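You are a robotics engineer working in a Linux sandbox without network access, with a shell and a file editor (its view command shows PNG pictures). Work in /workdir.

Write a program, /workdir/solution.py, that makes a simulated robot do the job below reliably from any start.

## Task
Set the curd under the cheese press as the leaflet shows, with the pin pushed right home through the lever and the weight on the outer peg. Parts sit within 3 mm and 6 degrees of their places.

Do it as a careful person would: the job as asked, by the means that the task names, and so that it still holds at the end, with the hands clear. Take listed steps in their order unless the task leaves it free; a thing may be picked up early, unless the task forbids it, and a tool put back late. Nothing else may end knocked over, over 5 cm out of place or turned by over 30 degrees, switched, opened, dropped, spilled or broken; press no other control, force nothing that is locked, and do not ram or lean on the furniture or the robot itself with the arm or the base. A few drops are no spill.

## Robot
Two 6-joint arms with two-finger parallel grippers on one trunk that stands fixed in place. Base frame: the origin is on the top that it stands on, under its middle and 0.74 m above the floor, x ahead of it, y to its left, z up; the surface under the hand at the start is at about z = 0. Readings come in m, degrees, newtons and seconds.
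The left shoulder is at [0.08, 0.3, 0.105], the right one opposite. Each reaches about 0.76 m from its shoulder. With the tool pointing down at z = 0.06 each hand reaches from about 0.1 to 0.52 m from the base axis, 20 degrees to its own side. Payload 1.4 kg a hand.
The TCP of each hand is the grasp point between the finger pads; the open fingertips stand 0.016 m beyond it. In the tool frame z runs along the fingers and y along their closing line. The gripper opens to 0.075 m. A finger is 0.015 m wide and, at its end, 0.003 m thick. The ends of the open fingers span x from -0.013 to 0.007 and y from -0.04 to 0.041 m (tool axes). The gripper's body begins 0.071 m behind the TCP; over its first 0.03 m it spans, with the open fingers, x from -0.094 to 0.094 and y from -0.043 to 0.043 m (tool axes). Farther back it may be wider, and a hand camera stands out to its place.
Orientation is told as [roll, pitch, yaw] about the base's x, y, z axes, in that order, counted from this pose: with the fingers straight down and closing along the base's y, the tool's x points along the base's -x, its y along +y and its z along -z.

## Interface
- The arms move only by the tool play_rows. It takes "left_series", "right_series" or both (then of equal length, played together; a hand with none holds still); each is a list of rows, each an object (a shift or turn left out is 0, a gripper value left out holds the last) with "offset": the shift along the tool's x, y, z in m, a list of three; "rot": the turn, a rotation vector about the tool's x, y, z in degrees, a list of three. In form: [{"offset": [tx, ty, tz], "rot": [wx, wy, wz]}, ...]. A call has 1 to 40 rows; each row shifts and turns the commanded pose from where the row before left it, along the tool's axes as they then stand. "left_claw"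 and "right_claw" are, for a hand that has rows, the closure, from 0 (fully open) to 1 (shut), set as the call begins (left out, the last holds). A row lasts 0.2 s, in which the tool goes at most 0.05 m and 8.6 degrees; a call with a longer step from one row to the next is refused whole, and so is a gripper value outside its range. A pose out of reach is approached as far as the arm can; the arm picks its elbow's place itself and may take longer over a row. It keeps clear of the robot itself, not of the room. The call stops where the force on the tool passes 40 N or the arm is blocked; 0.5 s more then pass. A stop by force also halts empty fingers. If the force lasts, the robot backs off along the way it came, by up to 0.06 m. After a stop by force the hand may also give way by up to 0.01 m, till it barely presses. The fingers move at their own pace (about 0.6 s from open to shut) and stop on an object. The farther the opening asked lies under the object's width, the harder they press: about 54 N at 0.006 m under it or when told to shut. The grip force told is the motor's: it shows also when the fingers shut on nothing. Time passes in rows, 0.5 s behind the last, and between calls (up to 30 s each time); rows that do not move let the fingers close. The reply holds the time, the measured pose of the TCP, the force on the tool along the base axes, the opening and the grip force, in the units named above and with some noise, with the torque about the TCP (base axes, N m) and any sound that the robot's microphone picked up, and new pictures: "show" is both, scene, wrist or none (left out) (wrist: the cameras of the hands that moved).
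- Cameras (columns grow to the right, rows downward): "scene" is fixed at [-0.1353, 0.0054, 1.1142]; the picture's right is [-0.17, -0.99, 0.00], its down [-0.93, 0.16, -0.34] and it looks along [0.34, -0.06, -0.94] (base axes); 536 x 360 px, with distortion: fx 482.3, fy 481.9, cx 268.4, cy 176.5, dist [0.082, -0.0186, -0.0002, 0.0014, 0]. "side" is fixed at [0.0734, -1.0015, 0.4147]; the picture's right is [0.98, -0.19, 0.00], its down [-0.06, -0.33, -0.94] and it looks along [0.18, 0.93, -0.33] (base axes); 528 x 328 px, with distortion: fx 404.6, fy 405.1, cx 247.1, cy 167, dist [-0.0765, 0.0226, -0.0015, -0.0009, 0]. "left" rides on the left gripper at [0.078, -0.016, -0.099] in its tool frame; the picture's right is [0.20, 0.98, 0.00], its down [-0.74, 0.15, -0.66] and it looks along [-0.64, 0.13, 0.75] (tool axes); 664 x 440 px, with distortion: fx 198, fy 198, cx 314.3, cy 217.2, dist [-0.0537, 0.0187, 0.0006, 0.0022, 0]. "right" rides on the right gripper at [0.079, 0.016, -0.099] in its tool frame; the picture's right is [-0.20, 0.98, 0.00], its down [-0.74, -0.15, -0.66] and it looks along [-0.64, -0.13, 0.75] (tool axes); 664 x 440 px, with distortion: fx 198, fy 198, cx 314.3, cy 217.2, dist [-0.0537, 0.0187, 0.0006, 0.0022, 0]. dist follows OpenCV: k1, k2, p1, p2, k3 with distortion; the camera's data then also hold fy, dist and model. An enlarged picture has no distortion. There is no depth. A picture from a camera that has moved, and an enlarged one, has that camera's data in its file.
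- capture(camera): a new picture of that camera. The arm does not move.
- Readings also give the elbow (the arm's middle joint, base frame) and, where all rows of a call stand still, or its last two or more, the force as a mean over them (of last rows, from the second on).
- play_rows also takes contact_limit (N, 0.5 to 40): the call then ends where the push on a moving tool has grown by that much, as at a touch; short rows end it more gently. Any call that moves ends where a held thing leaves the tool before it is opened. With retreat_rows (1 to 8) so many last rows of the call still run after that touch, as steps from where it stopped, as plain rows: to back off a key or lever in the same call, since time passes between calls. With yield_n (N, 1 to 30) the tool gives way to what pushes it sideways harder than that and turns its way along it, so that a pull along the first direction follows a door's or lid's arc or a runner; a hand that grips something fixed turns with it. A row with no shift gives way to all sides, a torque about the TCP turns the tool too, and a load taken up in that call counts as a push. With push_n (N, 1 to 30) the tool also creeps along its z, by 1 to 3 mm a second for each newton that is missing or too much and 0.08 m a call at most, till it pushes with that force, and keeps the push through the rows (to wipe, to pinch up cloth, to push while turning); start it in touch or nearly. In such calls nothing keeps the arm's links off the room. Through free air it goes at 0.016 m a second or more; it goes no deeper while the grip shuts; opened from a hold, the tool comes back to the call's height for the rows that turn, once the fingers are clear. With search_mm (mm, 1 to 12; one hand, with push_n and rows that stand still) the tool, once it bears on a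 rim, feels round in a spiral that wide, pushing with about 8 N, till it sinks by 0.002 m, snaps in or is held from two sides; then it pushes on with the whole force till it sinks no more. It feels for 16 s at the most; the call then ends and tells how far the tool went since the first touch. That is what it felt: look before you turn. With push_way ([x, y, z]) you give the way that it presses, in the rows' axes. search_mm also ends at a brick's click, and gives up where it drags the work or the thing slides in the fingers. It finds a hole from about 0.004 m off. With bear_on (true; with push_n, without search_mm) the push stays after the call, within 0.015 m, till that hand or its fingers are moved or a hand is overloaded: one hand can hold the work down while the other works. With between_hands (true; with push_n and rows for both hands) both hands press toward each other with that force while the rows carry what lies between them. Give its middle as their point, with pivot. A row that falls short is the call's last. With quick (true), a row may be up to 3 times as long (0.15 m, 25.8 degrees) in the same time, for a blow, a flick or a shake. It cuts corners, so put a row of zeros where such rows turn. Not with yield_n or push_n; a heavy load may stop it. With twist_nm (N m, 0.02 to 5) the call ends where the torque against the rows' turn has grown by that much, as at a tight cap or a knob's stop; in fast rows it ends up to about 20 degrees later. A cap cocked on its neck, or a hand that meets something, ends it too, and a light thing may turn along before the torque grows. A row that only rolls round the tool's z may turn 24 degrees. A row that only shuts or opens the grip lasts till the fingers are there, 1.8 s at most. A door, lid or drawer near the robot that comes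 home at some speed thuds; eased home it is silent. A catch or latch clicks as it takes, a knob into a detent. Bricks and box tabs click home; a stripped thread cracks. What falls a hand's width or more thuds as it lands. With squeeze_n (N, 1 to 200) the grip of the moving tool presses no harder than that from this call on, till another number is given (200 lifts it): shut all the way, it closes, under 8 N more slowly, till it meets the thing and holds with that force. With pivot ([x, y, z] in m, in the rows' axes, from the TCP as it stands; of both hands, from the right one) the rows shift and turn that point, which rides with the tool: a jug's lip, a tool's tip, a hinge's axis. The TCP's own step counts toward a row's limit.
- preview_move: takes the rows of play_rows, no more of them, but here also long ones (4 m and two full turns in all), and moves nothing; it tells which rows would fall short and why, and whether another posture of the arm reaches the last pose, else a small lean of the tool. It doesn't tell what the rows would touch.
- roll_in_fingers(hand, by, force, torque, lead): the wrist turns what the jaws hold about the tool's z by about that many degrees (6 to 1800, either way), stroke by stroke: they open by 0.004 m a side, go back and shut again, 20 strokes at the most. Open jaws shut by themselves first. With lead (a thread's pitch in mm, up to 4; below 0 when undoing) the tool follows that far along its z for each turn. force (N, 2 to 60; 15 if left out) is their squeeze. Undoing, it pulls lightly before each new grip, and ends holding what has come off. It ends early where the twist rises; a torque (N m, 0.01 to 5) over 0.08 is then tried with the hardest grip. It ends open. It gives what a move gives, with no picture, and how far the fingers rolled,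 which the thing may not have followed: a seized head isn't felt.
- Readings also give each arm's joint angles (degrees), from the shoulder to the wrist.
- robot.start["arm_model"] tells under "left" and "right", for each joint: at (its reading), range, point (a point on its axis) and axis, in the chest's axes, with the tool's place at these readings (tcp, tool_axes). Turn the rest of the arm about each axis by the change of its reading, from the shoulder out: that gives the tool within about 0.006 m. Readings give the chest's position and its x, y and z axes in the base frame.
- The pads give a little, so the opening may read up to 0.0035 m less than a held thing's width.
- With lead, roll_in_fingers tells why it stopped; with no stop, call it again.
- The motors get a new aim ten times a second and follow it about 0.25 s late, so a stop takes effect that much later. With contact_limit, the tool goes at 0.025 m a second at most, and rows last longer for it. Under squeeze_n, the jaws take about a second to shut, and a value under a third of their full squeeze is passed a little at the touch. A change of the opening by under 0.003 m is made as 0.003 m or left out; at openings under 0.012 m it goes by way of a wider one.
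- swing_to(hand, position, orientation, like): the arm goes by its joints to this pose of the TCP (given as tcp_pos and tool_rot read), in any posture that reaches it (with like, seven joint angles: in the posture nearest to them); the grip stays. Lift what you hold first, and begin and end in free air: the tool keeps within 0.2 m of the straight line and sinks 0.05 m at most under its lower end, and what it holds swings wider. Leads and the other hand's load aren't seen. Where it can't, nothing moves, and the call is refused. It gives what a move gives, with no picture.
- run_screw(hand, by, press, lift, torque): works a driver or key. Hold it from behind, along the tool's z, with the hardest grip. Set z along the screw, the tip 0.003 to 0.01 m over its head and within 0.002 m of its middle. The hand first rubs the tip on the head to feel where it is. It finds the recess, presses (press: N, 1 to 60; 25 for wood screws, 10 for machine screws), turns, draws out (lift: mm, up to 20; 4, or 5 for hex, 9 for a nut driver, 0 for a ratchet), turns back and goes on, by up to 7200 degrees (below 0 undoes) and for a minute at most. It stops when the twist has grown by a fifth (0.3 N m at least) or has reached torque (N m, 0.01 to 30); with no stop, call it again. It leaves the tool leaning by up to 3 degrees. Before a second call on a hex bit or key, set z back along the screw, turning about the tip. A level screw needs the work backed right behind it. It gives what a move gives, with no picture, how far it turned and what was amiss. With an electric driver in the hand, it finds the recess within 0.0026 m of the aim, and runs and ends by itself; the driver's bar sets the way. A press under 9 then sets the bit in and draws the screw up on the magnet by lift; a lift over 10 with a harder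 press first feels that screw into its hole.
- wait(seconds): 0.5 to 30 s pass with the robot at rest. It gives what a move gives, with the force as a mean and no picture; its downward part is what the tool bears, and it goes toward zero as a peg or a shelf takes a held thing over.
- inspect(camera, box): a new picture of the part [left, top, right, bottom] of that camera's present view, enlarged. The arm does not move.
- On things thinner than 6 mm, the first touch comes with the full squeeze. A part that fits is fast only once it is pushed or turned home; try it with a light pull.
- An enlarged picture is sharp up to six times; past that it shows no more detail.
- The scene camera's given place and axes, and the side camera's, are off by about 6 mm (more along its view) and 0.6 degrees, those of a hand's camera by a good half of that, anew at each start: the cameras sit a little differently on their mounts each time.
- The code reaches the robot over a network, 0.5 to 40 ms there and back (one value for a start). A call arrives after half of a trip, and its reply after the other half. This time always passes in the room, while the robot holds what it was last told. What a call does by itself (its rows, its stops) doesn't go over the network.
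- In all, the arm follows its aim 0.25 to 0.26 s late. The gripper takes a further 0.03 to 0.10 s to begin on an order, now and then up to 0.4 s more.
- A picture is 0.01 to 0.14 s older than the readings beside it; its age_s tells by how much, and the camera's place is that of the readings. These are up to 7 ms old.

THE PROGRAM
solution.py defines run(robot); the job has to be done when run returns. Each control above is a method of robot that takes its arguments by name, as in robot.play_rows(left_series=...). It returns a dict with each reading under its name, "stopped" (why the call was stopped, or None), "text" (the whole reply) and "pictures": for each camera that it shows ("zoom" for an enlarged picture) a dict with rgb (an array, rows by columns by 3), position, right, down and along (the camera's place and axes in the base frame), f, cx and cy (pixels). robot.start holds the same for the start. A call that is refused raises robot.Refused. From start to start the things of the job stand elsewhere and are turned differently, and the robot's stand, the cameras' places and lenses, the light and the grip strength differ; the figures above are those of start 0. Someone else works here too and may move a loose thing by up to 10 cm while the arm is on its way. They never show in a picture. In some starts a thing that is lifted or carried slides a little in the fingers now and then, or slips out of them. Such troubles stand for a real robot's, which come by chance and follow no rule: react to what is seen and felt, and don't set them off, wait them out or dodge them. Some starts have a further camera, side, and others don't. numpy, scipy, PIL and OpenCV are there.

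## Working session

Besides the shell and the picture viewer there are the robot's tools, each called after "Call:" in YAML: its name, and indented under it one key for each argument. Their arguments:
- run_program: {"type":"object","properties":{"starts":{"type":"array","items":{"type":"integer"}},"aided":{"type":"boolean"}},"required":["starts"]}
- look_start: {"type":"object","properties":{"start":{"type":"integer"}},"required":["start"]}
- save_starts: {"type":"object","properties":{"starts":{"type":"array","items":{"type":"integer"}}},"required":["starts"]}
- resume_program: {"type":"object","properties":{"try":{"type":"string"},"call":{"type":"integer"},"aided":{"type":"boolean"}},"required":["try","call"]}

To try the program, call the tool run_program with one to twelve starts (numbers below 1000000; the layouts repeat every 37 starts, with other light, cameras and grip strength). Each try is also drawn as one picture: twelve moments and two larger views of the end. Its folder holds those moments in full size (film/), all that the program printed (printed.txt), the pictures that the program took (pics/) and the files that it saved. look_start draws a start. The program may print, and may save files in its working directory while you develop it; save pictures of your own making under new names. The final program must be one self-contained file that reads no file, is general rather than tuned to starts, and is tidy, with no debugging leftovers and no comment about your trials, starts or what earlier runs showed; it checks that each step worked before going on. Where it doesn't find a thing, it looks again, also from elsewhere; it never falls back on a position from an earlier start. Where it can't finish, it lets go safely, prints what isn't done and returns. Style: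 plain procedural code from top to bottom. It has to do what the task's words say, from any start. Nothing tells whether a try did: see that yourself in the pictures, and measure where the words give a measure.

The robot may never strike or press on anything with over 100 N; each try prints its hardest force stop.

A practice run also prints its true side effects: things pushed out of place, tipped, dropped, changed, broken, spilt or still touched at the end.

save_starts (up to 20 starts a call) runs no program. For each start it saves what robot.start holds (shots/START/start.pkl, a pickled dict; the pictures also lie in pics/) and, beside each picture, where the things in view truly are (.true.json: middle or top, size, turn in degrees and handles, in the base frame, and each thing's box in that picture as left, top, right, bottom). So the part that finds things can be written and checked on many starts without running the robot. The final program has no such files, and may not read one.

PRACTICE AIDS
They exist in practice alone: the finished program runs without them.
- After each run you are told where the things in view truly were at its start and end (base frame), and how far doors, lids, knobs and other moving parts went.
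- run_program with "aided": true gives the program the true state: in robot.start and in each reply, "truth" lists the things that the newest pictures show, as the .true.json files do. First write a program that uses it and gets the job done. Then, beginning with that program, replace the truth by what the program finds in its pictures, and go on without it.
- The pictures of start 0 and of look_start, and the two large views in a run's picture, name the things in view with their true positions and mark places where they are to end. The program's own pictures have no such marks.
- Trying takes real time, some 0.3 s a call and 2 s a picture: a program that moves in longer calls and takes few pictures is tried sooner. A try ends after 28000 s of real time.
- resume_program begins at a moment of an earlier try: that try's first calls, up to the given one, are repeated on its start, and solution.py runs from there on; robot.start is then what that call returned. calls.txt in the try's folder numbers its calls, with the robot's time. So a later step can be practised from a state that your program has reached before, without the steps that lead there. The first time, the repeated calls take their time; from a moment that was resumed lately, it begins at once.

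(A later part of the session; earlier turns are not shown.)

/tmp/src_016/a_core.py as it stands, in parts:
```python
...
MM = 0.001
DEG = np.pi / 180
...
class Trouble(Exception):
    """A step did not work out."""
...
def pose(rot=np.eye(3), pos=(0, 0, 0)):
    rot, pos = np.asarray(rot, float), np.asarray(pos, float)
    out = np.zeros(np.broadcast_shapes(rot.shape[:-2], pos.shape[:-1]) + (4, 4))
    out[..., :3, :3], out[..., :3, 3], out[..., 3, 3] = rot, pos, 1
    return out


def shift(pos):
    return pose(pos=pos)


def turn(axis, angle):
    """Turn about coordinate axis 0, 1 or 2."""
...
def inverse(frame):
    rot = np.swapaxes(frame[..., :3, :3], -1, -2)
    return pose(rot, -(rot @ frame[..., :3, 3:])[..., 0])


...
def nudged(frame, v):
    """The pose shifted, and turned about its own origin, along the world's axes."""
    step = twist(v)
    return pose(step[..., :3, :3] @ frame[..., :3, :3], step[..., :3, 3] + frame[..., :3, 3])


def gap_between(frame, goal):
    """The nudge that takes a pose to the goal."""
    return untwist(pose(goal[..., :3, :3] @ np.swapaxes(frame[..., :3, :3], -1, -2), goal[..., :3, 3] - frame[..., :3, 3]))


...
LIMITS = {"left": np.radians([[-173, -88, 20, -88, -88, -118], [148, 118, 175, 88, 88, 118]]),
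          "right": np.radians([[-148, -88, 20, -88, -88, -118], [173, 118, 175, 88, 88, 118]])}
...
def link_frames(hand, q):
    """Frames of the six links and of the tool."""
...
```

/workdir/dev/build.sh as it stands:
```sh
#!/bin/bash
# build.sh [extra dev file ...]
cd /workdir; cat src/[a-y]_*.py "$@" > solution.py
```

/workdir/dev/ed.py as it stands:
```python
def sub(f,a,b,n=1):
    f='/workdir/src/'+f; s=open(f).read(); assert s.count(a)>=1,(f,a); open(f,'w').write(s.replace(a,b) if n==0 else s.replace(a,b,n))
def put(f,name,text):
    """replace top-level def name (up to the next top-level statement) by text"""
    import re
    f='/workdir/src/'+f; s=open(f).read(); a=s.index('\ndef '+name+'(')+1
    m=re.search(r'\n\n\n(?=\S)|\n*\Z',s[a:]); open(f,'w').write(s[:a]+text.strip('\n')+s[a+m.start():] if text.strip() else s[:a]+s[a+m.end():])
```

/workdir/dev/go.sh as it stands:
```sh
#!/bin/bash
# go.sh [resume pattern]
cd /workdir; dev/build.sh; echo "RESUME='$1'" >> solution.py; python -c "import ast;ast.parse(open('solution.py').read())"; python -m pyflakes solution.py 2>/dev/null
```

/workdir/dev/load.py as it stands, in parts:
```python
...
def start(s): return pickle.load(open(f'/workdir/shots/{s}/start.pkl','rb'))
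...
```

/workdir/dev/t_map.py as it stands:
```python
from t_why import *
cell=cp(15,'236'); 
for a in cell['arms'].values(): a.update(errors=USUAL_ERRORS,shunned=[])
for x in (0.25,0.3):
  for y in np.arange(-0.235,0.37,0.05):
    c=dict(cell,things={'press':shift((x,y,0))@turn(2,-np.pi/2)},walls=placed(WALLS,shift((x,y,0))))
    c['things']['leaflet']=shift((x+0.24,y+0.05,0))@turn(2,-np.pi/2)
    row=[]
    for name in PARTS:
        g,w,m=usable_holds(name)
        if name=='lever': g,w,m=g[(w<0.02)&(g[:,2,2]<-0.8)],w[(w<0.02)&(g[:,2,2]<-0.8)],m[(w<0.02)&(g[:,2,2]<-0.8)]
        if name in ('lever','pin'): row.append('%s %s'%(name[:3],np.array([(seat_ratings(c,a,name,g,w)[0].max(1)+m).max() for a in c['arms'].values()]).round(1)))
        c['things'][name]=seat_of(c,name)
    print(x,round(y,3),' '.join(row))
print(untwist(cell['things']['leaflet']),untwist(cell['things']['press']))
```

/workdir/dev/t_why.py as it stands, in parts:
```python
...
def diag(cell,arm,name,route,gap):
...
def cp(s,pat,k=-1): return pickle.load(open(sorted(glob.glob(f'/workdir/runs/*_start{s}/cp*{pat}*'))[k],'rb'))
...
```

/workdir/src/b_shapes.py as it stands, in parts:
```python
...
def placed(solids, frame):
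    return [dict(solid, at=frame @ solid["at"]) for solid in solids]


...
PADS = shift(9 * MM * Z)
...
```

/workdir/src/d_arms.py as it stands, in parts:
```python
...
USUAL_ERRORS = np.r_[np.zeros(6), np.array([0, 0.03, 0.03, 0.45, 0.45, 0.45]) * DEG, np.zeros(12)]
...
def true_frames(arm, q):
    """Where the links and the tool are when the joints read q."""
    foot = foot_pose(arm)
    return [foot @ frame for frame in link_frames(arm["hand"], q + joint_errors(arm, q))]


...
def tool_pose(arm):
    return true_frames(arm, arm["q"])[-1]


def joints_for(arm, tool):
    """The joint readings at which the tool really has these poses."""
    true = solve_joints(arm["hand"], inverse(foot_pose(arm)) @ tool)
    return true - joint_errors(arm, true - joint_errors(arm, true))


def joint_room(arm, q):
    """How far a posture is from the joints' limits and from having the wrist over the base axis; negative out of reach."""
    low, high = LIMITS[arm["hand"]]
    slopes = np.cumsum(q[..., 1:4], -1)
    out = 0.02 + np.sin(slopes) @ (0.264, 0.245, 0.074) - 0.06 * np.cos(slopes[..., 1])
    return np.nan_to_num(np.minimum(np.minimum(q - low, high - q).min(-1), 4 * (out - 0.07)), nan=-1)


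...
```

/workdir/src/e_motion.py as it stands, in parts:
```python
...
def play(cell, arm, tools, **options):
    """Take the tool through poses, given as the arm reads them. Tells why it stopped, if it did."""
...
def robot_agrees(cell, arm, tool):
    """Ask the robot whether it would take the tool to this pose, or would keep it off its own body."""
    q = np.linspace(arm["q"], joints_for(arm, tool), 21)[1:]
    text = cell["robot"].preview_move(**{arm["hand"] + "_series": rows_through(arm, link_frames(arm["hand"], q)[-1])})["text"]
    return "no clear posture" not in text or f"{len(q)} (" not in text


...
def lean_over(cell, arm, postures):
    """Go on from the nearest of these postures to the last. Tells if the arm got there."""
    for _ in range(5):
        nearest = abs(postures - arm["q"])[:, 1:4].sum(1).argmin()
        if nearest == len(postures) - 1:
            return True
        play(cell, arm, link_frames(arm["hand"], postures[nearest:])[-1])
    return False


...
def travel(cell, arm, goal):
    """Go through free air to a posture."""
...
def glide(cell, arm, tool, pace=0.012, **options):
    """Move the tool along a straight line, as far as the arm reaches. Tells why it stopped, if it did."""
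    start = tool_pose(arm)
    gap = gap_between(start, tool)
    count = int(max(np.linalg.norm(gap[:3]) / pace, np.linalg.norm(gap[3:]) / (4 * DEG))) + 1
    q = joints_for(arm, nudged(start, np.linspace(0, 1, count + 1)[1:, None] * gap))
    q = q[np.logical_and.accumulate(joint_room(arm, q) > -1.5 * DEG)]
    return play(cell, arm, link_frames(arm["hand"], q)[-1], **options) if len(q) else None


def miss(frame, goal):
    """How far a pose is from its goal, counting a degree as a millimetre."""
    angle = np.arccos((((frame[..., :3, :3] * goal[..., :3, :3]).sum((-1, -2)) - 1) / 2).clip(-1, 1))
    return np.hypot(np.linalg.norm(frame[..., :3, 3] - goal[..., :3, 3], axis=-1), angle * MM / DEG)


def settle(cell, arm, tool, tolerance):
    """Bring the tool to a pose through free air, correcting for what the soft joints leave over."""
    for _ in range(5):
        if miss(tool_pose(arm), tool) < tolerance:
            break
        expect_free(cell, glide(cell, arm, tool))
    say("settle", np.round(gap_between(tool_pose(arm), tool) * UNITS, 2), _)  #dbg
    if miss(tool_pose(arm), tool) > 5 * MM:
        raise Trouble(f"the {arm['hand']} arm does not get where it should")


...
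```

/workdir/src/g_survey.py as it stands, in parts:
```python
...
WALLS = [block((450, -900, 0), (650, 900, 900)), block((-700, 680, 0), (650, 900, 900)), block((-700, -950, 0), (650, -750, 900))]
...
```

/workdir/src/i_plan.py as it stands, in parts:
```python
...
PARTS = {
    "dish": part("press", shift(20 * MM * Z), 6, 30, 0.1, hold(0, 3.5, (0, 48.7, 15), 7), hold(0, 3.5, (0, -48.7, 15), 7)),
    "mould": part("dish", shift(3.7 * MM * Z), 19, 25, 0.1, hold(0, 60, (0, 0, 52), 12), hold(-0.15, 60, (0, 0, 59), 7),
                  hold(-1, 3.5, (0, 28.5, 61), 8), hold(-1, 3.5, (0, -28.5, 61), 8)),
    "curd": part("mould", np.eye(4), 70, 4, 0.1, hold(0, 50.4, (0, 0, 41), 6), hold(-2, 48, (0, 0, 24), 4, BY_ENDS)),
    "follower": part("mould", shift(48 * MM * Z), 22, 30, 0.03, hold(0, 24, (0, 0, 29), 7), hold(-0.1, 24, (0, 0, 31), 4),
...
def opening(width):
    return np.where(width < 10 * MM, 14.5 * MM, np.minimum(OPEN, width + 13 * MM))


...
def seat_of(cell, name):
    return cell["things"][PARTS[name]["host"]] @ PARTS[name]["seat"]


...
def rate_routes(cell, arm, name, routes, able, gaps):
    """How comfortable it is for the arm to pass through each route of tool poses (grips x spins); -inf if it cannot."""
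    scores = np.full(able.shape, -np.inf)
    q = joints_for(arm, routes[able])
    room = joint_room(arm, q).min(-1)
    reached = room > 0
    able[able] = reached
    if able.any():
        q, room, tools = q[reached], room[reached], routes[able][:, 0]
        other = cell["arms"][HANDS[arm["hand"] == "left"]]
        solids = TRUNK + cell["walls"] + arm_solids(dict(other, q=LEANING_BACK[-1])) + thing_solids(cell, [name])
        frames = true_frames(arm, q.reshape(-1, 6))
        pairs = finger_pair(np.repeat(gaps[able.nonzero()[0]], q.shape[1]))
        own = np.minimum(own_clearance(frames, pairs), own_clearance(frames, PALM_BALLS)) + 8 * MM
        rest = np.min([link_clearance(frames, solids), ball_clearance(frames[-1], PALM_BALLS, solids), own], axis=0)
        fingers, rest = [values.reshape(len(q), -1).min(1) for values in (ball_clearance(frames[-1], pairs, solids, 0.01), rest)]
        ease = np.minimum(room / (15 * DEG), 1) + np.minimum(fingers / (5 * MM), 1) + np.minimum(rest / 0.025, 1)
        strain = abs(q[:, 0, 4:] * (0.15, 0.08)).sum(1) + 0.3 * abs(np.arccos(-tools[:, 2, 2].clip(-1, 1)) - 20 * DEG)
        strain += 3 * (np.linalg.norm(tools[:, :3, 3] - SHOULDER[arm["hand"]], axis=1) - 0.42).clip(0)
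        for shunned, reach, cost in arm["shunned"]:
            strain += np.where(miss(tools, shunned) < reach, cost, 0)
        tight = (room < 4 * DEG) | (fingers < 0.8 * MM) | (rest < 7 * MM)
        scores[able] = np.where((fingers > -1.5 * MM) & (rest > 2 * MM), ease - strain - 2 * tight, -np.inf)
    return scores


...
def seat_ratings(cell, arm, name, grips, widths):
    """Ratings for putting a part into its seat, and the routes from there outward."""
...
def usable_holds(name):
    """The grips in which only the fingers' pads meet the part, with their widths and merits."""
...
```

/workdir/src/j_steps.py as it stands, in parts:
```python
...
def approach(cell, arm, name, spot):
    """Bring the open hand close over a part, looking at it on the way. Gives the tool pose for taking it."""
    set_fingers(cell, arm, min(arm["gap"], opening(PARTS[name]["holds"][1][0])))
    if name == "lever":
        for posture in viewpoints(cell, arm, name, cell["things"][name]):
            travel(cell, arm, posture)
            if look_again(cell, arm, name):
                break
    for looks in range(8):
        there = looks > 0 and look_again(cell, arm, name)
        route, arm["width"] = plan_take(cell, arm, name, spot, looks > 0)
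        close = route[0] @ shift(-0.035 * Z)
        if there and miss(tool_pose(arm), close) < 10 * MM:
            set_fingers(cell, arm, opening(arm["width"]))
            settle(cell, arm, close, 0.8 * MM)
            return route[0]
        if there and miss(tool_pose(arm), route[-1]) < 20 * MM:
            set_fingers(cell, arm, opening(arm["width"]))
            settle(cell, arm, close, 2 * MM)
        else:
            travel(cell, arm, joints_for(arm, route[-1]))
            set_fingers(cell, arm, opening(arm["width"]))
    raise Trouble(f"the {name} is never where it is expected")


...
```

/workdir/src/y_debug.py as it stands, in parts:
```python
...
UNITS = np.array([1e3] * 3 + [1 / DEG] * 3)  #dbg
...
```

```bash
cd /workdir/dev; cat > t_m2.py <<'E'
from t_why import *
cell=cp(15,'236'); print(np.degrees(cell['arms']['left']['errors'][:12]).round(2))
for a in cell['arms'].values(): a.update(errors=USUAL_ERRORS,shunned=[])
for x,y in ((0.3,0.315),(0.25,0.315)):
  c=dict(cell,things={'press':shift((x,y,0))@turn(2,-np.pi/2)},walls=placed(WALLS,shift((x,y,0))))
  for name in list(PARTS)[:5]: c['things'][name]=seat_of(c,name)
  name='lever'; g,w,m=usable_holds(name); k=(w<0.02)&(g[:,2,2]<-0.7); g,w=g[k],w[k]
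  a=c['arms']['left']
  r,routes=seat_ratings(c,a,name,g,w); routes=routes.reshape(-1,5,4,4)
  ok=joint_room(a,joints_for(a,routes)).min(-1)
  for i in np.argsort(-ok)[:6]: print((g[i//3]@PADS)[0,3].round(3),i%3,g[i//3,:3,2].round(2),diag(c,a,name,routes[i],opening(w[i//3])))
print([(j['range']) for j in start(15)['arm_model']['left']['joints']] if 'joints' in start(15)['arm_model']['left'] else start(15)['arm_model']['left'])
E
python t_m2.py
```

```text
[ 0.27 -0.71  0.23  1.39  0.53 -2.83  0.    0.05  0.03  0.36  0.41  0.45]
0.122 2 [ 0.17 -0.   -0.98] room [ 5.  2. -0.  1.  2.] q[ 14.  -4.  98.  88.  10. -76.] own 156 130
0.118 2 [ 0.17  0.   -0.98] room [ 4.  2. -0.  1.  3.] q[-5. -6. 96. 88. 10. 85.] own 154 128
0.102 2 [ 0.17 -0.   -0.98] room [ 4.  2. -1.  0.  1.] q[ 18.  -3.  97.  89.  10. -71.] own 155 128
0.118 2 [ 0.  0. -1.] room [ 5.  2.  0. -1.  1.] q[-26.   2.  99.  89. -19.  62.] own 149 123
0.098 2 [ 0.17  0.   -0.98] room [ 4.  1. -1.  0.  2.] q[-1. -6. 96. 89. 10. 89.] own 155 129
0.098 2 [ 0.  0. -1.] room [ 5.  2. -0. -1.  0.] q[-23.  -0.  99.  89. -19.  66.] own 150 123
0.118 2 [ 0.17  0.   -0.98] room [ 2.  0. -2. -1.  1.] q[ -7. -16. 105.  90.  10.  83.] own 119 91
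0.122 2 [ 0.17 -0.   -0.98] room [ 2. -0. -2. -1. -0.] q[ 18. -14. 107.  90.  10. -72.] own 119 91
0.102 2 [ 0.17 -0.   -0.98] room [ 2. -1. -3. -2. -1.] q[ 23. -13. 105.  91.   9. -67.] own 119 91
0.118 2 [ 0.  0. -1.] room [ 3.  0. -2. -3. -2.] q[-32.  -7. 108.  91. -18.  56.] own 115 91
0.082 2 [ 0.17 -0.   -0.98] room [ 1. -1. -3. -2. -1.] q[ 28. -10. 104.  91.   9. -62.] own 119 91
0.098 2 [ 0.17  0.   -0.98] room [ 1. -1. -3. -2. -1.] q[ -1. -16. 105.  91.  10.  89.] own 119 91
{'at': [0.24, 24.82, 0.0, 72.57, 82.34, 89.71, 0.43], 'range': [[-148.0, 173.0], [-88.0, 118.0], [0.0, 0.0], [2.0, 175.0], [-88.0, 88.0], [2.0, 178.0], [-118.0, 118.0]], 'point': [[0.06, 0.3, -0.0409], [0.08, 0.2999, 0.0], [0.08, 0.2999, 0.0], [0.1908, 0.2994, 0.2396], [0.4415, 0.2984, 0.2676], [0.4814, 0.2982, 0.1938], [0.442, 0.2982, 0.1583]], 'axis': [[0.0, 0.0, -1.0], [0.0042, 1.0, 0.0], [0.0, 0.0, 0.0], [0.0042, 1.0, 0.0], [0.0042, 1.0, 0.0], [1.0, -0.0042, 0.0047], [-0.0047, 0.0051, 1.0]], 'slides': [False, False, False, False, False, False, False], 'tcp': [0.3986, 0.2974, 0.0271], 'tool_axes': [[-1.0, -0.0033, -0.0046], [-0.0033, 1.0, -0.0051], [0.0047, -0.0051, -1.0]]}
```

```bash
cd /workdir/dev; python - <<'E'
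from ed import *
sub('d_arms.py','''def joint_room(''','''def posture_for(arm, tool):
    """Like joints_for; but where a joint would pass its limit, the tool leans a little, with the pads in their place."""
    low, high = LIMITS[arm["hand"]]
    q = joints_for(arm, tool)
    for _ in range(4):
        leaning = true_frames(arm, q.clip(low, high))[-1][..., :3, :3]
        q = joints_for(arm, pose(leaning, (tool @ PADS)[..., :3, 3]) @ inverse(PADS))
    return q.clip(low, high)


def joint_room(''')
sub('e_motion.py','''    q = joints_for(arm, nudged(start, np.linspace(0, 1, count + 1)[1:, None] * gap))
    q = q[np.logical_and.accumulate(joint_room(arm, q) > -1.5 * DEG)]
    return play(cell, arm, link_frames(arm["hand"], q)[-1], **options) if len(q) else None''',
'''    tools = nudged(start, np.linspace(0, 1, count + 1)[1:, None] * gap)
    tools = tools[np.logical_and.accumulate(joint_room(arm, joints_for(arm, tools)) > -7 * DEG)]
    return play(cell, arm, link_frames(arm["hand"], posture_for(arm, tools))[-1], **options) if len(tools) else None''')
sub('e_motion.py','np.linspace(arm["q"], joints_for(arm, tool), 21)','np.linspace(arm["q"], posture_for(arm, tool), 21)')
sub('e_motion.py','''    for _ in range(5):
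        if miss(tool_pose(arm), tool) < tolerance:''','''    tool = true_frames(arm, posture_for(arm, tool))[-1]
    for _ in range(5):
        if miss(tool_pose(arm), tool) < tolerance:''')
sub('e_motion.py','if miss(tool_pose(arm), tool) > 5 * MM:','if not miss(tool_pose(arm), tool) < 5 * MM:')
sub('j_steps.py','travel(cell, arm, joints_for(','travel(cell, arm, posture_for(',0)
sub('i_plan.py','reached = room > 0','reached = room > -5 * DEG')
sub('i_plan.py','ease - strain - 2 * tight,','ease - strain - 2 * tight + 25 * room.clip(None, 0),')
E
python t_map.py | paste - - | grep "0.315\|0.265\|0.235"; python - <<'E'
from t_why import *
cell=cp(15,'236'); a=cell['arms']['left']
for q in ([14,-4,98,93,10,-76],[14,-4,98,80,10,-122],[14,-4,98,80,10,-100]):
    T=true_frames(a,np.radians(q))[-1]; p=posture_for(a,T); print(np.degrees(p),gap_between(T@PADS,true_frames(a,p)[-1]@PADS)*UNITS)
print(posture_for(a,shift((2,0,0))))
E
./go.sh
```

```text
0.25 -0.235 lev [-inf  -1.] pin [2.6 2.2]	0.25 -0.185 lev [-inf  1.4] pin [2.8 2.7]
0.25 0.265 lev [-0.8 -inf] pin [-1.1 -inf]	0.25 0.315 lev [ -2. -inf] pin [ 1.6 -inf]
0.25 0.365 lev [ -1. -inf] pin [ 2.2 -inf]	0.3 -0.235 lev [-inf -0.8] pin [2.5 2.3]
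0.3 0.215 lev [ 0.7 -inf] pin [1.6 2.1]	0.3 0.265 lev [-0.7 -inf] pin [1.9 1.2]
0.3 0.315 lev [-0.9 -inf] pin [ 2.1 -2.7]	0.3 0.365 lev [-0.8 -inf] pin [ 2.3 -inf]
[ 14.    -9.52 102.04  88.    10.   -76.  ] [ 0.06  0.01 -0.    1.59 -6.25 -0.01]
[  14.37   -3.43   97.49   80.     10.03 -117.63] [-0.   -0.   -0.    0.49 -0.62 -3.92]
[  14.   -4.   98.   80.   10. -100.] [-0. -0. -0. -0.  0. -0.]
[nan nan nan nan nan nan]
```

```bash
cd /workdir/dev; python - <<'E'
from ed import *
sub('e_motion.py','''    tool = true_frames(arm, posture_for(arm, tool))[-1]
''','''    attainable = true_frames(arm, posture_for(arm, tool))[-1]
    if not miss(attainable, tool) < 10 * MM:
        raise Trouble(f"the {arm['hand']} arm does not reach there")
    tool = attainable
''')
sub('e_motion.py','if not miss(tool_pose(arm), tool) < 5 * MM:','if miss(tool_pose(arm), tool) > 5 * MM:')
E
./go.sh
```

```text
(no output)
```

Call:
run_program:
  starts: [15,11,18,12]

```text
start 15: the program ran to its end; ended at 498 s after 394 calls; force stops 0; side effects: none; picture: runs/023_start15/film.png
truly, at the start (base frame, m): whey dish middle [0.418, 0.399, 0.011], turned -133.0 degrees; cheese mould middle [0.169, 0.511, 0.035], turned -71.0 degrees; cheese curd middle [0.051, 0.512, 0.024], turned 111.0 degrees; wooden follower middle [0.436, 0.215, 0.018], turned 76.0 degrees; push rod middle [0.182, 0.014, 0.022], turned -48.0 degrees; press lever middle [0.52, 0.013, 0.021], turned -76.0 degrees; pivot pin middle [0.419, 0.017, 0.01], turned -157.0 degrees; iron weight middle [0.352, -0.053, 0.023], turned -111.0 degrees; leaflet middle [0.618, 0.415, 0.133], turned -91.0 degrees; pin rest middle [0.35, 0.075, 0.014], turned -90.0 degrees; ripening cheese middle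 [0.65, -0.215, 0.034], turned -90.0 degrees; ripening cheese middle [0.65, -0.14, 0.034], turned -90.0 degrees; ripening slats middle [0.65, -0.14, 0.007], turned -90.0 degrees; lever rest middle [0.445, 0.0, 0.007], turned -90.0 degrees; rod rest middle [0.255, -0.015, 0.01], turned -90.0 degrees; ripening cheese middle [0.65, -0.065, 0.034], turned -90.0 degrees
truly, at the end (base frame, m): whey dish middle [0.3, 0.315, 0.031], turned -151.0 degrees; cheese mould middle [0.301, 0.316, 0.059], turned 19.0 degrees; cheese curd middle [0.3, 0.316, 0.048], turned 66.0 degrees; wooden follower middle [0.3, 0.316, 0.09], turned 106.0 degrees; push rod middle [0.3, 0.316, 0.116], turned 12.0 degrees; press lever middle [0.301, 0.297, 0.158], turned -89.0 degrees; pivot pin middle [0.292, 0.405, 0.15], turned -89.0 degrees; iron weight middle [0.302, 0.195, 0.182], turned -96.0 degrees
The curd is under the press.

start 11: the program ran to its end; ended at 507 s after 422 calls; force stops 0; side effects: none; picture: runs/023_start11/film.png
truly, at the start (base frame, m): whey dish middle [0.43, 0.085, 0.011], turned 9.0 degrees; cheese mould middle [0.162, 0.027, 0.035], turned 35.0 degrees; cheese curd middle [0.222, 0.285, 0.028], turned -64.0 degrees; wooden follower middle [0.434, -0.155, 0.018], turned -39.0 degrees; push rod middle [0.221, -0.348, 0.022], turned -127.0 degrees; press lever middle [0.476, -0.415, 0.035], turned -87.0 degrees; pivot pin middle [0.283, -0.252, 0.01], turned -93.0 degrees; iron weight middle [0.335, -0.438, 0.023], turned -47.0 degrees; pin rest middle [0.35, -0.325, 0.014], turned -90.0 degrees; lever rest middle [0.476, -0.417, 0.007], turned -87.0 degrees; curd slate middle [0.262, 0.24, 0.004], turned -109.0 degrees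; rod rest middle [0.255, -0.415, 0.01], turned -90.0 degrees; ripening cheese middle [0.65, -0.465, 0.034], turned -90.0 degrees; leaflet middle [0.629, -0.034, 0.133], turned -90.0 degrees; ripening cheese middle [0.65, -0.54, 0.034], turned -90.0 degrees; ripening slats middle [0.65, -0.54, 0.007], turned -90.0 degrees
truly, at the end (base frame, m): whey dish middle [0.299, -0.086, 0.031], turned -21.0 degrees; cheese mould middle [0.299, -0.086, 0.059], turned 35.0 degrees; cheese curd middle [0.299, -0.087, 0.048], turned -119.0 degrees; wooden follower middle [0.299, -0.086, 0.09], turned 21.0 degrees; push rod middle [0.298, -0.086, 0.116], turned -22.0 degrees; press lever middle [0.3, -0.103, 0.158], turned -90.0 degrees; pivot pin middle [0.292, 0.005, 0.15], turned -90.0 degrees; iron weight middle [0.3, -0.206, 0.182], turned -3.0 degrees
The curd is under the press.

start 18: the program ran to its end; ended at 633 s after 461 calls; force stops 0; side effects: none; picture: runs/023_start18/film.png
truly, at the start (base frame, m): whey dish middle [0.156, 0.049, 0.011], turned 0.0 degrees; cheese mould middle [0.463, -0.184, 0.035], turned -173.0 degrees; cheese curd middle [0.37, 0.122, 0.024], turned 100.0 degrees; wooden follower middle [0.157, -0.231, 0.018], turned -138.0 degrees; push rod middle [0.163, -0.471, 0.022], turned -127.0 degrees; press lever middle [0.514, -0.506, 0.021], turned -84.0 degrees; pivot pin middle [0.293, -0.412, 0.01], turned 34.0 degrees; iron weight middle [0.357, -0.55, 0.023], turned 91.0 degrees; rod rest middle [0.255, -0.515, 0.01], turned -90.0 degrees; curd slate middle [0.275, 0.145, 0.004], turned -90.0 degrees; pin rest middle [0.317, -0.382, 0.014], turned -95.0 degrees; lever rest middle [0.445, -0.5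, 0.007], turned -90.0 degrees
truly, at the end (base frame, m): whey dish middle [0.299, -0.186, 0.031], turned -48.0 degrees; cheese mould middle [0.3, -0.185, 0.059], turned -97.0 degrees; cheese curd middle [0.298, -0.186, 0.048], turned 85.0 degrees; wooden follower middle [0.3, -0.184, 0.09], turned 44.0 degrees; push rod middle [0.3, -0.184, 0.116], turned -7.0 degrees; press lever middle [0.3, -0.203, 0.158], turned -90.0 degrees; pivot pin middle [0.292, -0.095, 0.15], turned -90.0 degrees; iron weight middle [0.298, -0.307, 0.182], turned 136.0 degrees
The curd is under the press.

start 12: the program ran to its end; ended at 585 s after 454 calls; force stops 0; side effects: none; picture: runs/023_start12/film.png
truly, at the start (base frame, m): whey dish middle [0.171, -0.1, 0.011], turned 153.0 degrees; cheese mould middle [0.322, 0.101, 0.035], turned 67.0 degrees; cheese curd middle [0.146, 0.177, 0.024], turned 56.0 degrees; wooden follower middle [0.151, -0.34, 0.018], turned -93.0 degrees; push rod middle [0.146, -0.223, 0.022], turned -96.0 degrees; press lever middle [0.456, -0.414, 0.035], turned -91.0 degrees; pivot pin middle [0.355, -0.401, 0.01], turned 43.0 degrees; iron weight middle [0.221, -0.516, 0.023], turned 12.0 degrees; pin rest middle [0.364, -0.325, 0.014], turned -112.0 degrees; lever rest middle [0.456, -0.416, 0.007], turned -91.0 degrees; curd slate middle [0.275, 0.245, 0.004], turned -90.0 degrees; rod rest middle [0.255, -0.415, 0.01], turned -90.0 degrees; leaflet middle [0.626, -0.104, 0.133], turned -82.0 degrees; ripening cheese middle [0.65, -0.465, 0.034], turned -90.0 degrees; ripening cheese middle [0.65, -0.54, 0.034], turned -90.0 degrees; ripening slats middle [0.65, -0.54, 0.007], turned -90.0 degrees
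truly, at the end (base frame, m): whey dish middle [0.301, -0.085, 0.031], turned 134.0 degrees; cheese mould middle [0.3, -0.085, 0.059], turned -174.0 degrees; cheese curd middle [0.3, -0.084, 0.048], turned 11.0 degrees; wooden follower middle [0.3, -0.084, 0.09], turned 146.0 degrees; push rod middle [0.3, -0.083, 0.116], turned -6.0 degrees; press lever middle [0.3, -0.103, 0.158], turned -90.0 degrees; pivot pin middle [0.292, 0.005, 0.15], turned 91.0 degrees; iron weight middle [0.301, -0.207, 0.183], turned 72.0 degrees
The curd is under the press.
```

View /workdir/runs/023_start12/film.png

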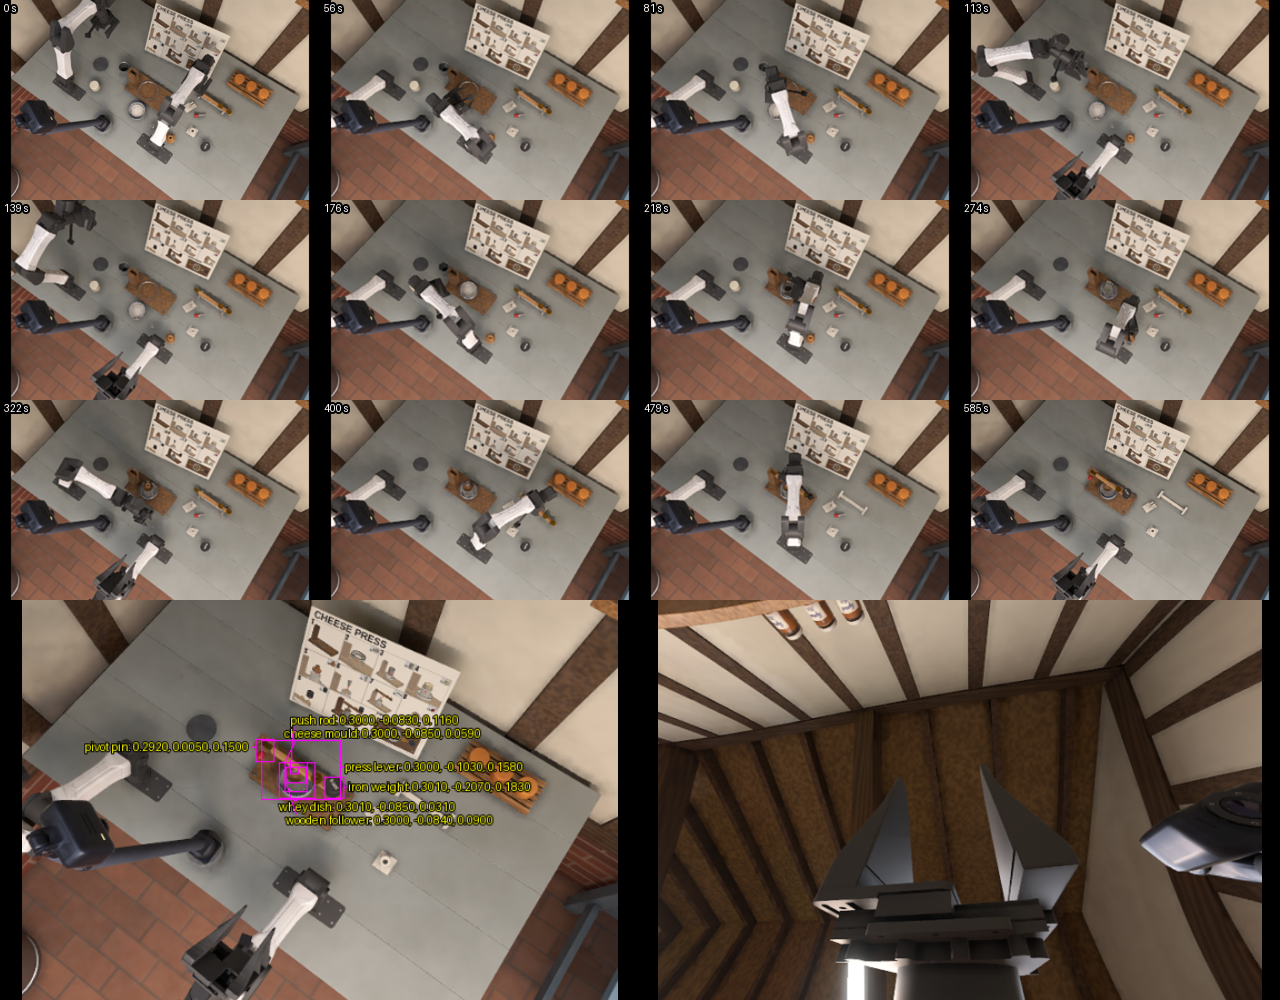

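Call:
run_program:
  starts: [2,3,4,5,7,9,13,14]

```text
start 2: the program did not end by itself; ended at 15 s after 15 calls; force stops 0; side effects: none; picture: runs/024_start2/film.png
truly, at the start (base frame, m): whey dish middle [0.396, 0.253, 0.011], turned 70.0 degrees; cheese mould middle [0.346, 0.131, 0.035], turned 158.0 degrees; cheese curd middle [0.092, 0.104, 0.024], turned -61.0 degrees; wooden follower middle [0.152, -0.141, 0.018], turned 131.0 degrees; push rod middle [0.155, -0.489, 0.022], turned -29.0 degrees; press lever middle [0.556, -0.384, 0.026], turned 1.0 degrees; pivot pin middle [0.299, -0.32, 0.01], turned 1.0 degrees; iron weight middle [0.337, -0.528, 0.023], turned -130.0 degrees; pin rest middle [0.35, -0.325, 0.014], turned -90.0 degrees; curd slate middle [0.275, 0.245, 0.004], turned -90.0 degrees; lever rest middle [0.479, -0.417, 0.007], turned -84.0 degrees; rod rest middle [0.255, -0.415, 0.01], turned -90.0 degrees; leaflet middle [0.575, -0.065, 0.133], turned -101.0 degrees; ripening cheese middle [0.65, -0.465, 0.034], turned -90.0 degrees; ripening cheese middle [0.65, -0.54, 0.034], turned -90.0 degrees; ripening slats middle [0.65, -0.54, 0.007], turned -90.0 degrees
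truly, at the end (base frame, m): whey dish middle [0.396, 0.253, 0.011], turned 70.0 degrees; cheese mould middle [0.346, 0.131, 0.035], turned 158.0 degrees; cheese curd middle [0.092, 0.104, 0.024], turned -61.0 degrees; wooden follower middle [0.152, -0.141, 0.018], turned 131.0 degrees; push rod middle [0.155, -0.489, 0.022], turned -29.0 degrees; press lever middle [0.556, -0.384, 0.026], turned 1.0 degrees; pivot pin middle [0.299, -0.32, 0.01], turned 1.0 degrees; iron weight middle [0.337, -0.528, 0.023], turned -130.0 degrees

start 3: the program ran to its end; ended at 477 s after 382 calls; force stops 0; side effects: none; picture: runs/024_start3/film.png
truly, at the start (base frame, m): whey dish middle [0.412, 0.277, 0.011], turned -5.0 degrees; cheese mould middle [0.465, 0.023, 0.035], turned -73.0 degrees; cheese curd middle [0.132, 0.15, 0.024], turned -3.0 degrees; wooden follower middle [0.168, 0.011, 0.018], turned 17.0 degrees; push rod middle [0.133, -0.08, 0.022], turned 125.0 degrees; press lever middle [0.473, -0.23, 0.033], turned 96.0 degrees; pivot pin middle [0.427, -0.357, 0.015], turned -121.0 degrees; iron weight middle [0.17, -0.244, 0.023], turned -17.0 degrees; lever rest middle [0.454, -0.287, 0.007], turned -84.0 degrees; pin rest middle [0.35, -0.175, 0.014], turned -90.0 degrees; rod rest middle [0.255, -0.265, 0.01], turned -90.0 degrees; curd slate middle [0.275, 0.395, 0.004], turned -90.0 degrees; ripening cheese middle [0.65, -0.315, 0.034], turned -90.0 degrees; ripening cheese middle [0.65, -0.39, 0.034], turned -90.0 degrees; leaflet middle [0.64, 0.135, 0.133], turned -86.0 degrees; ripening slats middle [0.65, -0.39, 0.007], turned -90.0 degrees
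truly, at the end (base frame, m): whey dish middle [0.3, 0.066, 0.031], turned -54.0 degrees; cheese mould middle [0.3, 0.066, 0.059], turned -73.0 degrees; cheese curd middle [0.301, 0.067, 0.048], turned 133.0 degrees; wooden follower middle [0.299, 0.066, 0.09], turned 107.0 degrees; push rod middle [0.299, 0.067, 0.116], turned 155.0 degrees; press lever middle [0.3, 0.047, 0.158], turned -90.0 degrees; pivot pin middle [0.293, 0.155, 0.15], turned 90.0 degrees; iron weight middle [0.3, -0.056, 0.182], turned 57.0 degrees
The curd is under the press.

start 4: the program ran to its end; ended at 567 s after 421 calls; force stops 0; side effects: none; picture: runs/024_start4/film.png
truly, at the start (base frame, m): whey dish middle [0.434, -0.104, 0.011], turned -94.0 degrees; cheese mould middle [0.384, 0.162, 0.035], turned -169.0 degrees; cheese curd middle [0.303, 0.336, 0.024], turned 34.0 degrees; wooden follower middle [0.333, -0.422, 0.018], turned -57.0 degrees; push rod middle [0.568, -0.278, 0.022], turned 160.0 degrees; press lever middle [0.45, -0.419, 0.035], turned -97.0 degrees; pivot pin middle [0.365, -0.261, 0.01], turned 57.0 degrees; iron weight middle [0.208, -0.301, 0.023], turned 106.0 degrees; pin rest middle [0.35, -0.325, 0.014], turned -90.0 degrees; lever rest middle [0.45, -0.421, 0.007], turned -97.0 degrees; curd slate middle [0.275, 0.245, 0.004], turned -90.0 degrees; rod rest middle [0.255, -0.415, 0.01], turned -90.0 degrees; ripening cheese middle [0.65, -0.465, 0.034], turned -90.0 degrees; ripening cheese middle [0.65, -0.54, 0.034], turned -90.0 degrees; leaflet middle [0.647, 0.026, 0.133], turned -89.0 degrees; ripening slats middle [0.65, -0.54, 0.007], turned -90.0 degrees
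truly, at the end (base frame, m): whey dish middle [0.3, -0.086, 0.031], turned -55.0 degrees; cheese mould middle [0.301, -0.085, 0.059], turned 160.0 degrees; cheese curd middle [0.302, -0.086, 0.048], turned 66.0 degrees; wooden follower middle [0.3, -0.085, 0.09], turned 18.0 degrees; push rod middle [0.299, -0.084, 0.116], turned -155.0 degrees; press lever middle [0.3, -0.103, 0.158], turned -90.0 degrees; pivot pin middle [0.292, 0.005, 0.15], turned -90.0 degrees; iron weight middle [0.299, -0.207, 0.182], turned -166.0 degrees
The curd is under the press.

start 5: the program ran to its end; ended at 557 s after 411 calls; force stops 0; side effects: none; picture: runs/024_start5/film.png
truly, at the start (base frame, m): whey dish middle [0.402, 0.128, 0.011], turned 104.0 degrees; cheese mould middle [0.186, 0.069, 0.035], turned -93.0 degrees; cheese curd middle [0.133, 0.153, 0.024], turned -67.0 degrees; wooden follower middle [0.135, -0.182, 0.018], turned -136.0 degrees; push rod middle [0.229, -0.497, 0.022], turned 118.0 degrees; press lever middle [0.448, -0.444, 0.035], turned -89.0 degrees; pivot pin middle [0.382, -0.164, 0.008], turned -14.0 degrees; iron weight middle [0.331, -0.412, 0.023], turned -163.0 degrees; pin rest middle [0.35, -0.325, 0.014], turned -90.0 degrees; curd slate middle [0.275, 0.245, 0.004], turned -90.0 degrees; lever rest middle [0.448, -0.446, 0.007], turned -89.0 degrees; rod rest middle [0.255, -0.415, 0.01], turned -90.0 degrees; leaflet middle [0.623, -0.107, 0.133], turned -81.0 degrees; ripening cheese middle [0.65, -0.465, 0.034], turned -90.0 degrees; ripening cheese middle [0.65, -0.54, 0.034], turned -90.0 degrees; ripening slats middle [0.65, -0.54, 0.007], turned -90.0 degrees
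truly, at the end (base frame, m): whey dish middle [0.299, -0.084, 0.031], turned 108.0 degrees; cheese mould middle [0.299, -0.085, 0.059], turned -78.0 degrees; cheese curd middle [0.3, -0.086, 0.048], turned -112.0 degrees; wooden follower middle [0.298, -0.085, 0.09], turned -2.0 degrees; push rod middle [0.298, -0.085, 0.116], turned -152.0 degrees; press lever middle [0.3, -0.103, 0.158], turned -90.0 degrees; pivot pin middle [0.292, 0.005, 0.15], turned -90.0 degrees; iron weight middle [0.3, -0.206, 0.182], turned -120.0 degrees
Trouble: stopped in row 8 (right hand): the held thing left the tool; the commanded pose is now the measured one
The curd is under the press.

start 7: the program ran to its end; ended at 559 s after 438 calls; force stops 0; side effects: none; picture: runs/024_start7/film.png
truly, at the start (base frame, m): whey dish middle [0.317, 0.12, 0.011], turned 165.0 degrees; cheese mould middle [0.147, -0.109, 0.035], turned -109.0 degrees; cheese curd middle [0.283, 0.307, 0.028], turned -4.0 degrees; wooden follower middle [0.262, -0.285, 0.018], turned -95.0 degrees; push rod middle [0.15, -0.243, 0.022], turned -91.0 degrees; press lever middle [0.544, -0.438, 0.021], turned -76.0 degrees; pivot pin middle [0.336, -0.377, 0.01], turned -83.0 degrees; iron weight middle [0.258, -0.499, 0.023], turned 30.0 degrees; pin rest middle [0.35, -0.325, 0.014], turned -90.0 degrees; curd slate middle [0.337, 0.283, 0.004], turned -101.0 degrees; lever rest middle [0.445, -0.4, 0.007], turned -90.0 degrees; rod rest middle [0.255, -0.415, 0.01], turned -90.0 degrees; leaflet middle [0.514, 0.059, 0.133], turned -88.0 degrees; ripening cheese middle [0.65, -0.465, 0.034], turned -90.0 degrees; ripening cheese middle [0.65, -0.54, 0.034], turned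 -90.0 degrees; ripening slats middle [0.65, -0.54, 0.007], turned -90.0 degrees
truly, at the end (base frame, m): whey dish middle [0.3, -0.086, 0.031], turned -121.0 degrees; cheese mould middle [0.3, -0.085, 0.059], turned -139.0 degrees; cheese curd middle [0.302, -0.085, 0.048], turned 32.0 degrees; wooden follower middle [0.3, -0.084, 0.09], turned -20.0 degrees; push rod middle [0.299, -0.084, 0.116], turned 104.0 degrees; press lever middle [0.3, -0.103, 0.158], turned -90.0 degrees; pivot pin middle [0.292, 0.005, 0.15], turned -90.0 degrees; iron weight middle [0.299, -0.206, 0.182], turned 104.0 degrees
The curd is under the press.

start 9: the program ran to its end; ended at 562 s after 476 calls; force stops 0; side effects: none; picture: runs/024_start9/film.png
truly, at the start (base frame, m): whey dish middle [0.396, 0.17, 0.011], turned 93.0 degrees; cheese mould middle [0.184, 0.279, 0.035], turned -178.0 degrees; cheese curd middle [0.104, 0.079, 0.024], turned -152.0 degrees; wooden follower middle [0.03, -0.167, 0.018], turned -53.0 degrees; push rod middle [0.139, -0.096, 0.022], turned 160.0 degrees; press lever middle [0.442, -0.062, 0.021], turned -87.0 degrees; pivot pin middle [0.332, -0.103, 0.01], turned 147.0 degrees; iron weight middle [0.32, -0.293, 0.023], turned -57.0 degrees; lever rest middle [0.402, -0.179, 0.007], turned -92.0 degrees; pin rest middle [0.3, -0.175, 0.014], turned -90.0 degrees; ripening cheese middle [0.6, -0.315, 0.034], turned -90.0 degrees; rod rest middle [0.205, -0.265, 0.01], turned -90.0 degrees; curd slate middle [0.225, 0.395, 0.004], turned -90.0 degrees; ripening cheese middle [0.6, -0.39, 0.034], turned -90.0 degrees; ripening slats middle [0.6, -0.39, 0.007], turned -90.0 degrees; ripening cheese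 middle [0.6, -0.465, 0.034], turned -90.0 degrees
truly, at the end (base frame, m): whey dish middle [0.25, 0.066, 0.031], turned -9.0 degrees; cheese mould middle [0.251, 0.066, 0.059], turned -58.0 degrees; cheese curd middle [0.252, 0.066, 0.048], turned 178.0 degrees; wooden follower middle [0.25, 0.065, 0.09], turned -173.0 degrees; push rod middle [0.249, 0.065, 0.116], turned 160.0 degrees; press lever middle [0.25, 0.047, 0.158], turned -90.0 degrees; pivot pin middle [0.243, 0.155, 0.15], turned -89.0 degrees; iron weight middle [0.249, -0.056, 0.182], turned 17.0 degrees
Trouble: the lever cannot be put in as it is held
The curd is under the press.

start 13: the program did not end by itself; ended at 15 s after 16 calls; force stops 0; side effects: none; picture: runs/024_start13/film.png
truly, at the start (base frame, m): whey dish middle [0.446, 0.027, 0.011], turned 176.0 degrees; cheese mould middle [0.406, 0.275, 0.035], turned -100.0 degrees; cheese curd middle [0.185, 0.378, 0.031], turned -175.0 degrees; wooden follower middle [0.164, -0.063, 0.018], turned 115.0 degrees; push rod middle [0.149, -0.181, 0.022], turned -27.0 degrees; press lever middle [0.468, -0.246, 0.035], turned -92.0 degrees; pivot pin middle [0.369, -0.171, 0.01], turned -89.0 degrees; iron weight middle [0.235, -0.247, 0.023], turned -91.0 degrees; pin rest middle [0.35, -0.225, 0.014], turned -90.0 degrees; lever rest middle [0.468, -0.249, 0.007], turned -92.0 degrees; rod rest middle [0.255, -0.315, 0.01], turned -90.0 degrees; curd slate middle [0.221, 0.371, 0.004], turned -84.0 degrees; ripening cheese middle [0.65, -0.365, 0.034], turned -90.0 degrees; leaflet middle [0.633, 0.108, 0.133], turned -92.0 degrees; ripening cheese middle [0.65, -0.44, 0.034], turned -90.0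 degrees; ripening slats middle [0.65, -0.44, 0.007], turned -90.0 degrees
truly, at the end (base frame, m): whey dish middle [0.446, 0.027, 0.011], turned 176.0 degrees; cheese mould middle [0.406, 0.275, 0.035], turned -100.0 degrees; cheese curd middle [0.185, 0.378, 0.031], turned -175.0 degrees; wooden follower middle [0.164, -0.063, 0.018], turned 115.0 degrees; push rod middle [0.149, -0.181, 0.022], turned -27.0 degrees; press lever middle [0.468, -0.246, 0.035], turned -92.0 degrees; pivot pin middle [0.369, -0.171, 0.01], turned -89.0 degrees; iron weight middle [0.235, -0.247, 0.023], turned -91.0 degrees

start 14: the program ran to its end; ended at 562 s after 429 calls; force stops 0; side effects: none; picture: runs/024_start14/film.png
truly, at the start (base frame, m): whey dish middle [0.34, 0.221, 0.011], turned -19.0 degrees; cheese mould middle [0.155, 0.195, 0.035], turned 80.0 degrees; cheese curd middle [0.153, 0.398, 0.024], turned 135.0 degrees; wooden follower middle [0.157, -0.295, 0.018], turned -111.0 degrees; push rod middle [0.184, -0.045, 0.022], turned 88.0 degrees; press lever middle [0.526, -0.324, 0.021], turned -73.0 degrees; pivot pin middle [0.522, -0.142, 0.01], turned -131.0 degrees; iron weight middle [0.382, -0.394, 0.023], turned -2.0 degrees; lever rest middle [0.445, -0.3, 0.007], turned -90.0 degrees; curd slate middle [0.275, 0.345, 0.004], turned -90.0 degrees; rod rest middle [0.255, -0.315, 0.01], turned -90.0 degrees; pin rest middle [0.451, -0.134, 0.014], turned -50.0 degrees; leaflet middle [0.602, 0.143, 0.133], turned -91.0 degrees; ripening cheese middle [0.65, -0.365, 0.034], turned -90.0 degrees; ripening cheese middle [0.65, -0.44, 0.034], turned -90.0 degrees; ripening slats middle [0.65, -0.44, 0.007],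 turned -90.0 degrees
truly, at the end (base frame, m): whey dish middle [0.3, 0.014, 0.031], turned -169.0 degrees; cheese mould middle [0.299, 0.014, 0.059], turned 65.0 degrees; cheese curd middle [0.3, 0.015, 0.048], turned 90.0 degrees; wooden follower middle [0.298, 0.014, 0.09], turned 112.0 degrees; push rod middle [0.298, 0.014, 0.116], turned 73.0 degrees; press lever middle [0.3, -0.003, 0.158], turned -90.0 degrees; pivot pin middle [0.292, 0.105, 0.15], turned -91.0 degrees; iron weight middle [0.299, -0.106, 0.183], turned 58.0 degrees
Trouble: the follower cannot be taken as planned
The curd is under the press.
```

```bash
cd /workdir/runs; for s in 2 13; do ls -la --time-style=full-iso 024_start$s | cut -c24-; cat 024_start$s/printed.txt | tail -5; cat 024_start$s/log.txt; tail -2 024_start$s/calls.txt; done; ls -ld --time-style=full-iso 024_* | cut -c30-; for s in 3 4 5 7 9 14; do ls -l --time-style=full-iso 024_start$s/v001* 024_start$s/log.txt | cut -c40-; done; free -m; cat /sys/fs/cgroup/memory.max /sys/fs/cgroup/memory.peak /sys/fs/cgroup/memory.events 2>/dev/null; df -h /workdir | tail -1
```

```text
nt    4096 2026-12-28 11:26:39.920395818 +0000 .
nt    4096 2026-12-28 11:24:54.484391371 +0000 ..
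nt     271 1970-01-01 00:00:00.000000000 +0000 calls.txt
nt    4096 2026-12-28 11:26:39.712395809 +0000 film
nt 1112790 1970-01-01 00:00:00.000000000 +0000 film.png
nt     223 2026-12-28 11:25:18.284392375 +0000 log.txt
nt    4096 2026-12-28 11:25:12.655686950 +0000 pics
nt       0 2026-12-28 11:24:52.569658813 +0000 printed.txt
nt  107842 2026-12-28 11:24:52.181973006 +0000 solution.py
TEXT 4 play_rows ["left hand out of reach, approached as far as the arm can: row 7 (row 7: the arm can't take that pose from this posture; short by 0.025 m and 4.0 degrees)"]
feet [ 13.8 -12.3   0.    0.   -0.    0.1] 0.68
14 14.9 s inspect
15 14.9 s inspect

nt    4096 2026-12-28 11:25:41.808393367 +0000 .
nt    4096 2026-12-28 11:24:54.484391371 +0000 ..
nt     289 1970-01-01 00:00:00.000000000 +0000 calls.txt
nt    4096 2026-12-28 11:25:41.680393362 +0000 film
nt 1086177 1970-01-01 00:00:00.000000000 +0000 film.png
nt     218 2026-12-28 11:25:25.004392658 +0000 log.txt
nt    4096 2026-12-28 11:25:15.308517768 +0000 pics
nt       0 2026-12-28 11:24:54.601121096 +0000 printed.txt
nt  107842 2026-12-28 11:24:54.188778182 +0000 solution.py
TEXT 6 play_rows ["right hand out of reach, approached as far as the arm can: row 7 (row 7: the arm can't take that pose from this posture; short by 0.029 m and 4.0 degrees)"]
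feet [-3.1 14.6 -0.   0.   0.  -0.7] 0.85
15 14.9 s inspect
16 14.9 s inspect
 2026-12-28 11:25:41.808393367 +0000 024_start13
 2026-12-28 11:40:59.500432074 +0000 024_start14
 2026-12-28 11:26:39.920395818 +0000 024_start2
 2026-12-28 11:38:18.468425282 +0000 024_start3
 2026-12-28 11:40:35.196431049 +0000 024_start4
 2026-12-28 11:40:42.880431373 +0000 024_start5
 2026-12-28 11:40:56.408431943 +0000 024_start7
 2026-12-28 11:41:39.624433766 +0000 024_start9
2-28 11:38:00.929316912 +0000 024_start3/log.txt
2-28 11:26:48.412396176 +0000 024_start3/v001_survey.pkl
2-28 11:40:18.497220078 +0000 024_start4/log.txt
2-28 11:26:51.500643059 +0000 024_start4/v001_survey.pkl
2-28 11:40:26.288430673 +0000 024_start5/log.txt
2-28 11:26:46.540396097 +0000 024_start5/v001_survey.pkl
2-28 11:40:38.080431170 +0000 024_start7/log.txt
2-28 11:27:16.685613403 +0000 024_start7/v001_survey.pkl
2-28 11:41:22.700623980 +0000 024_start9/log.txt
2-28 11:27:16.442476039 +0000 024_start9/v001_survey.pkl
2-28 11:40:33.910203352 +0000 024_start14/log.txt
2-28 11:27:05.468396896 +0000 024_start14/v001_survey.pkl
               total        used        free      shared  buff/cache   available
Mem:            3984         354        3437          13         418        3630
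Swap:              0           0           0
/dev/vda        252G  6.4G   75G   8% /
```

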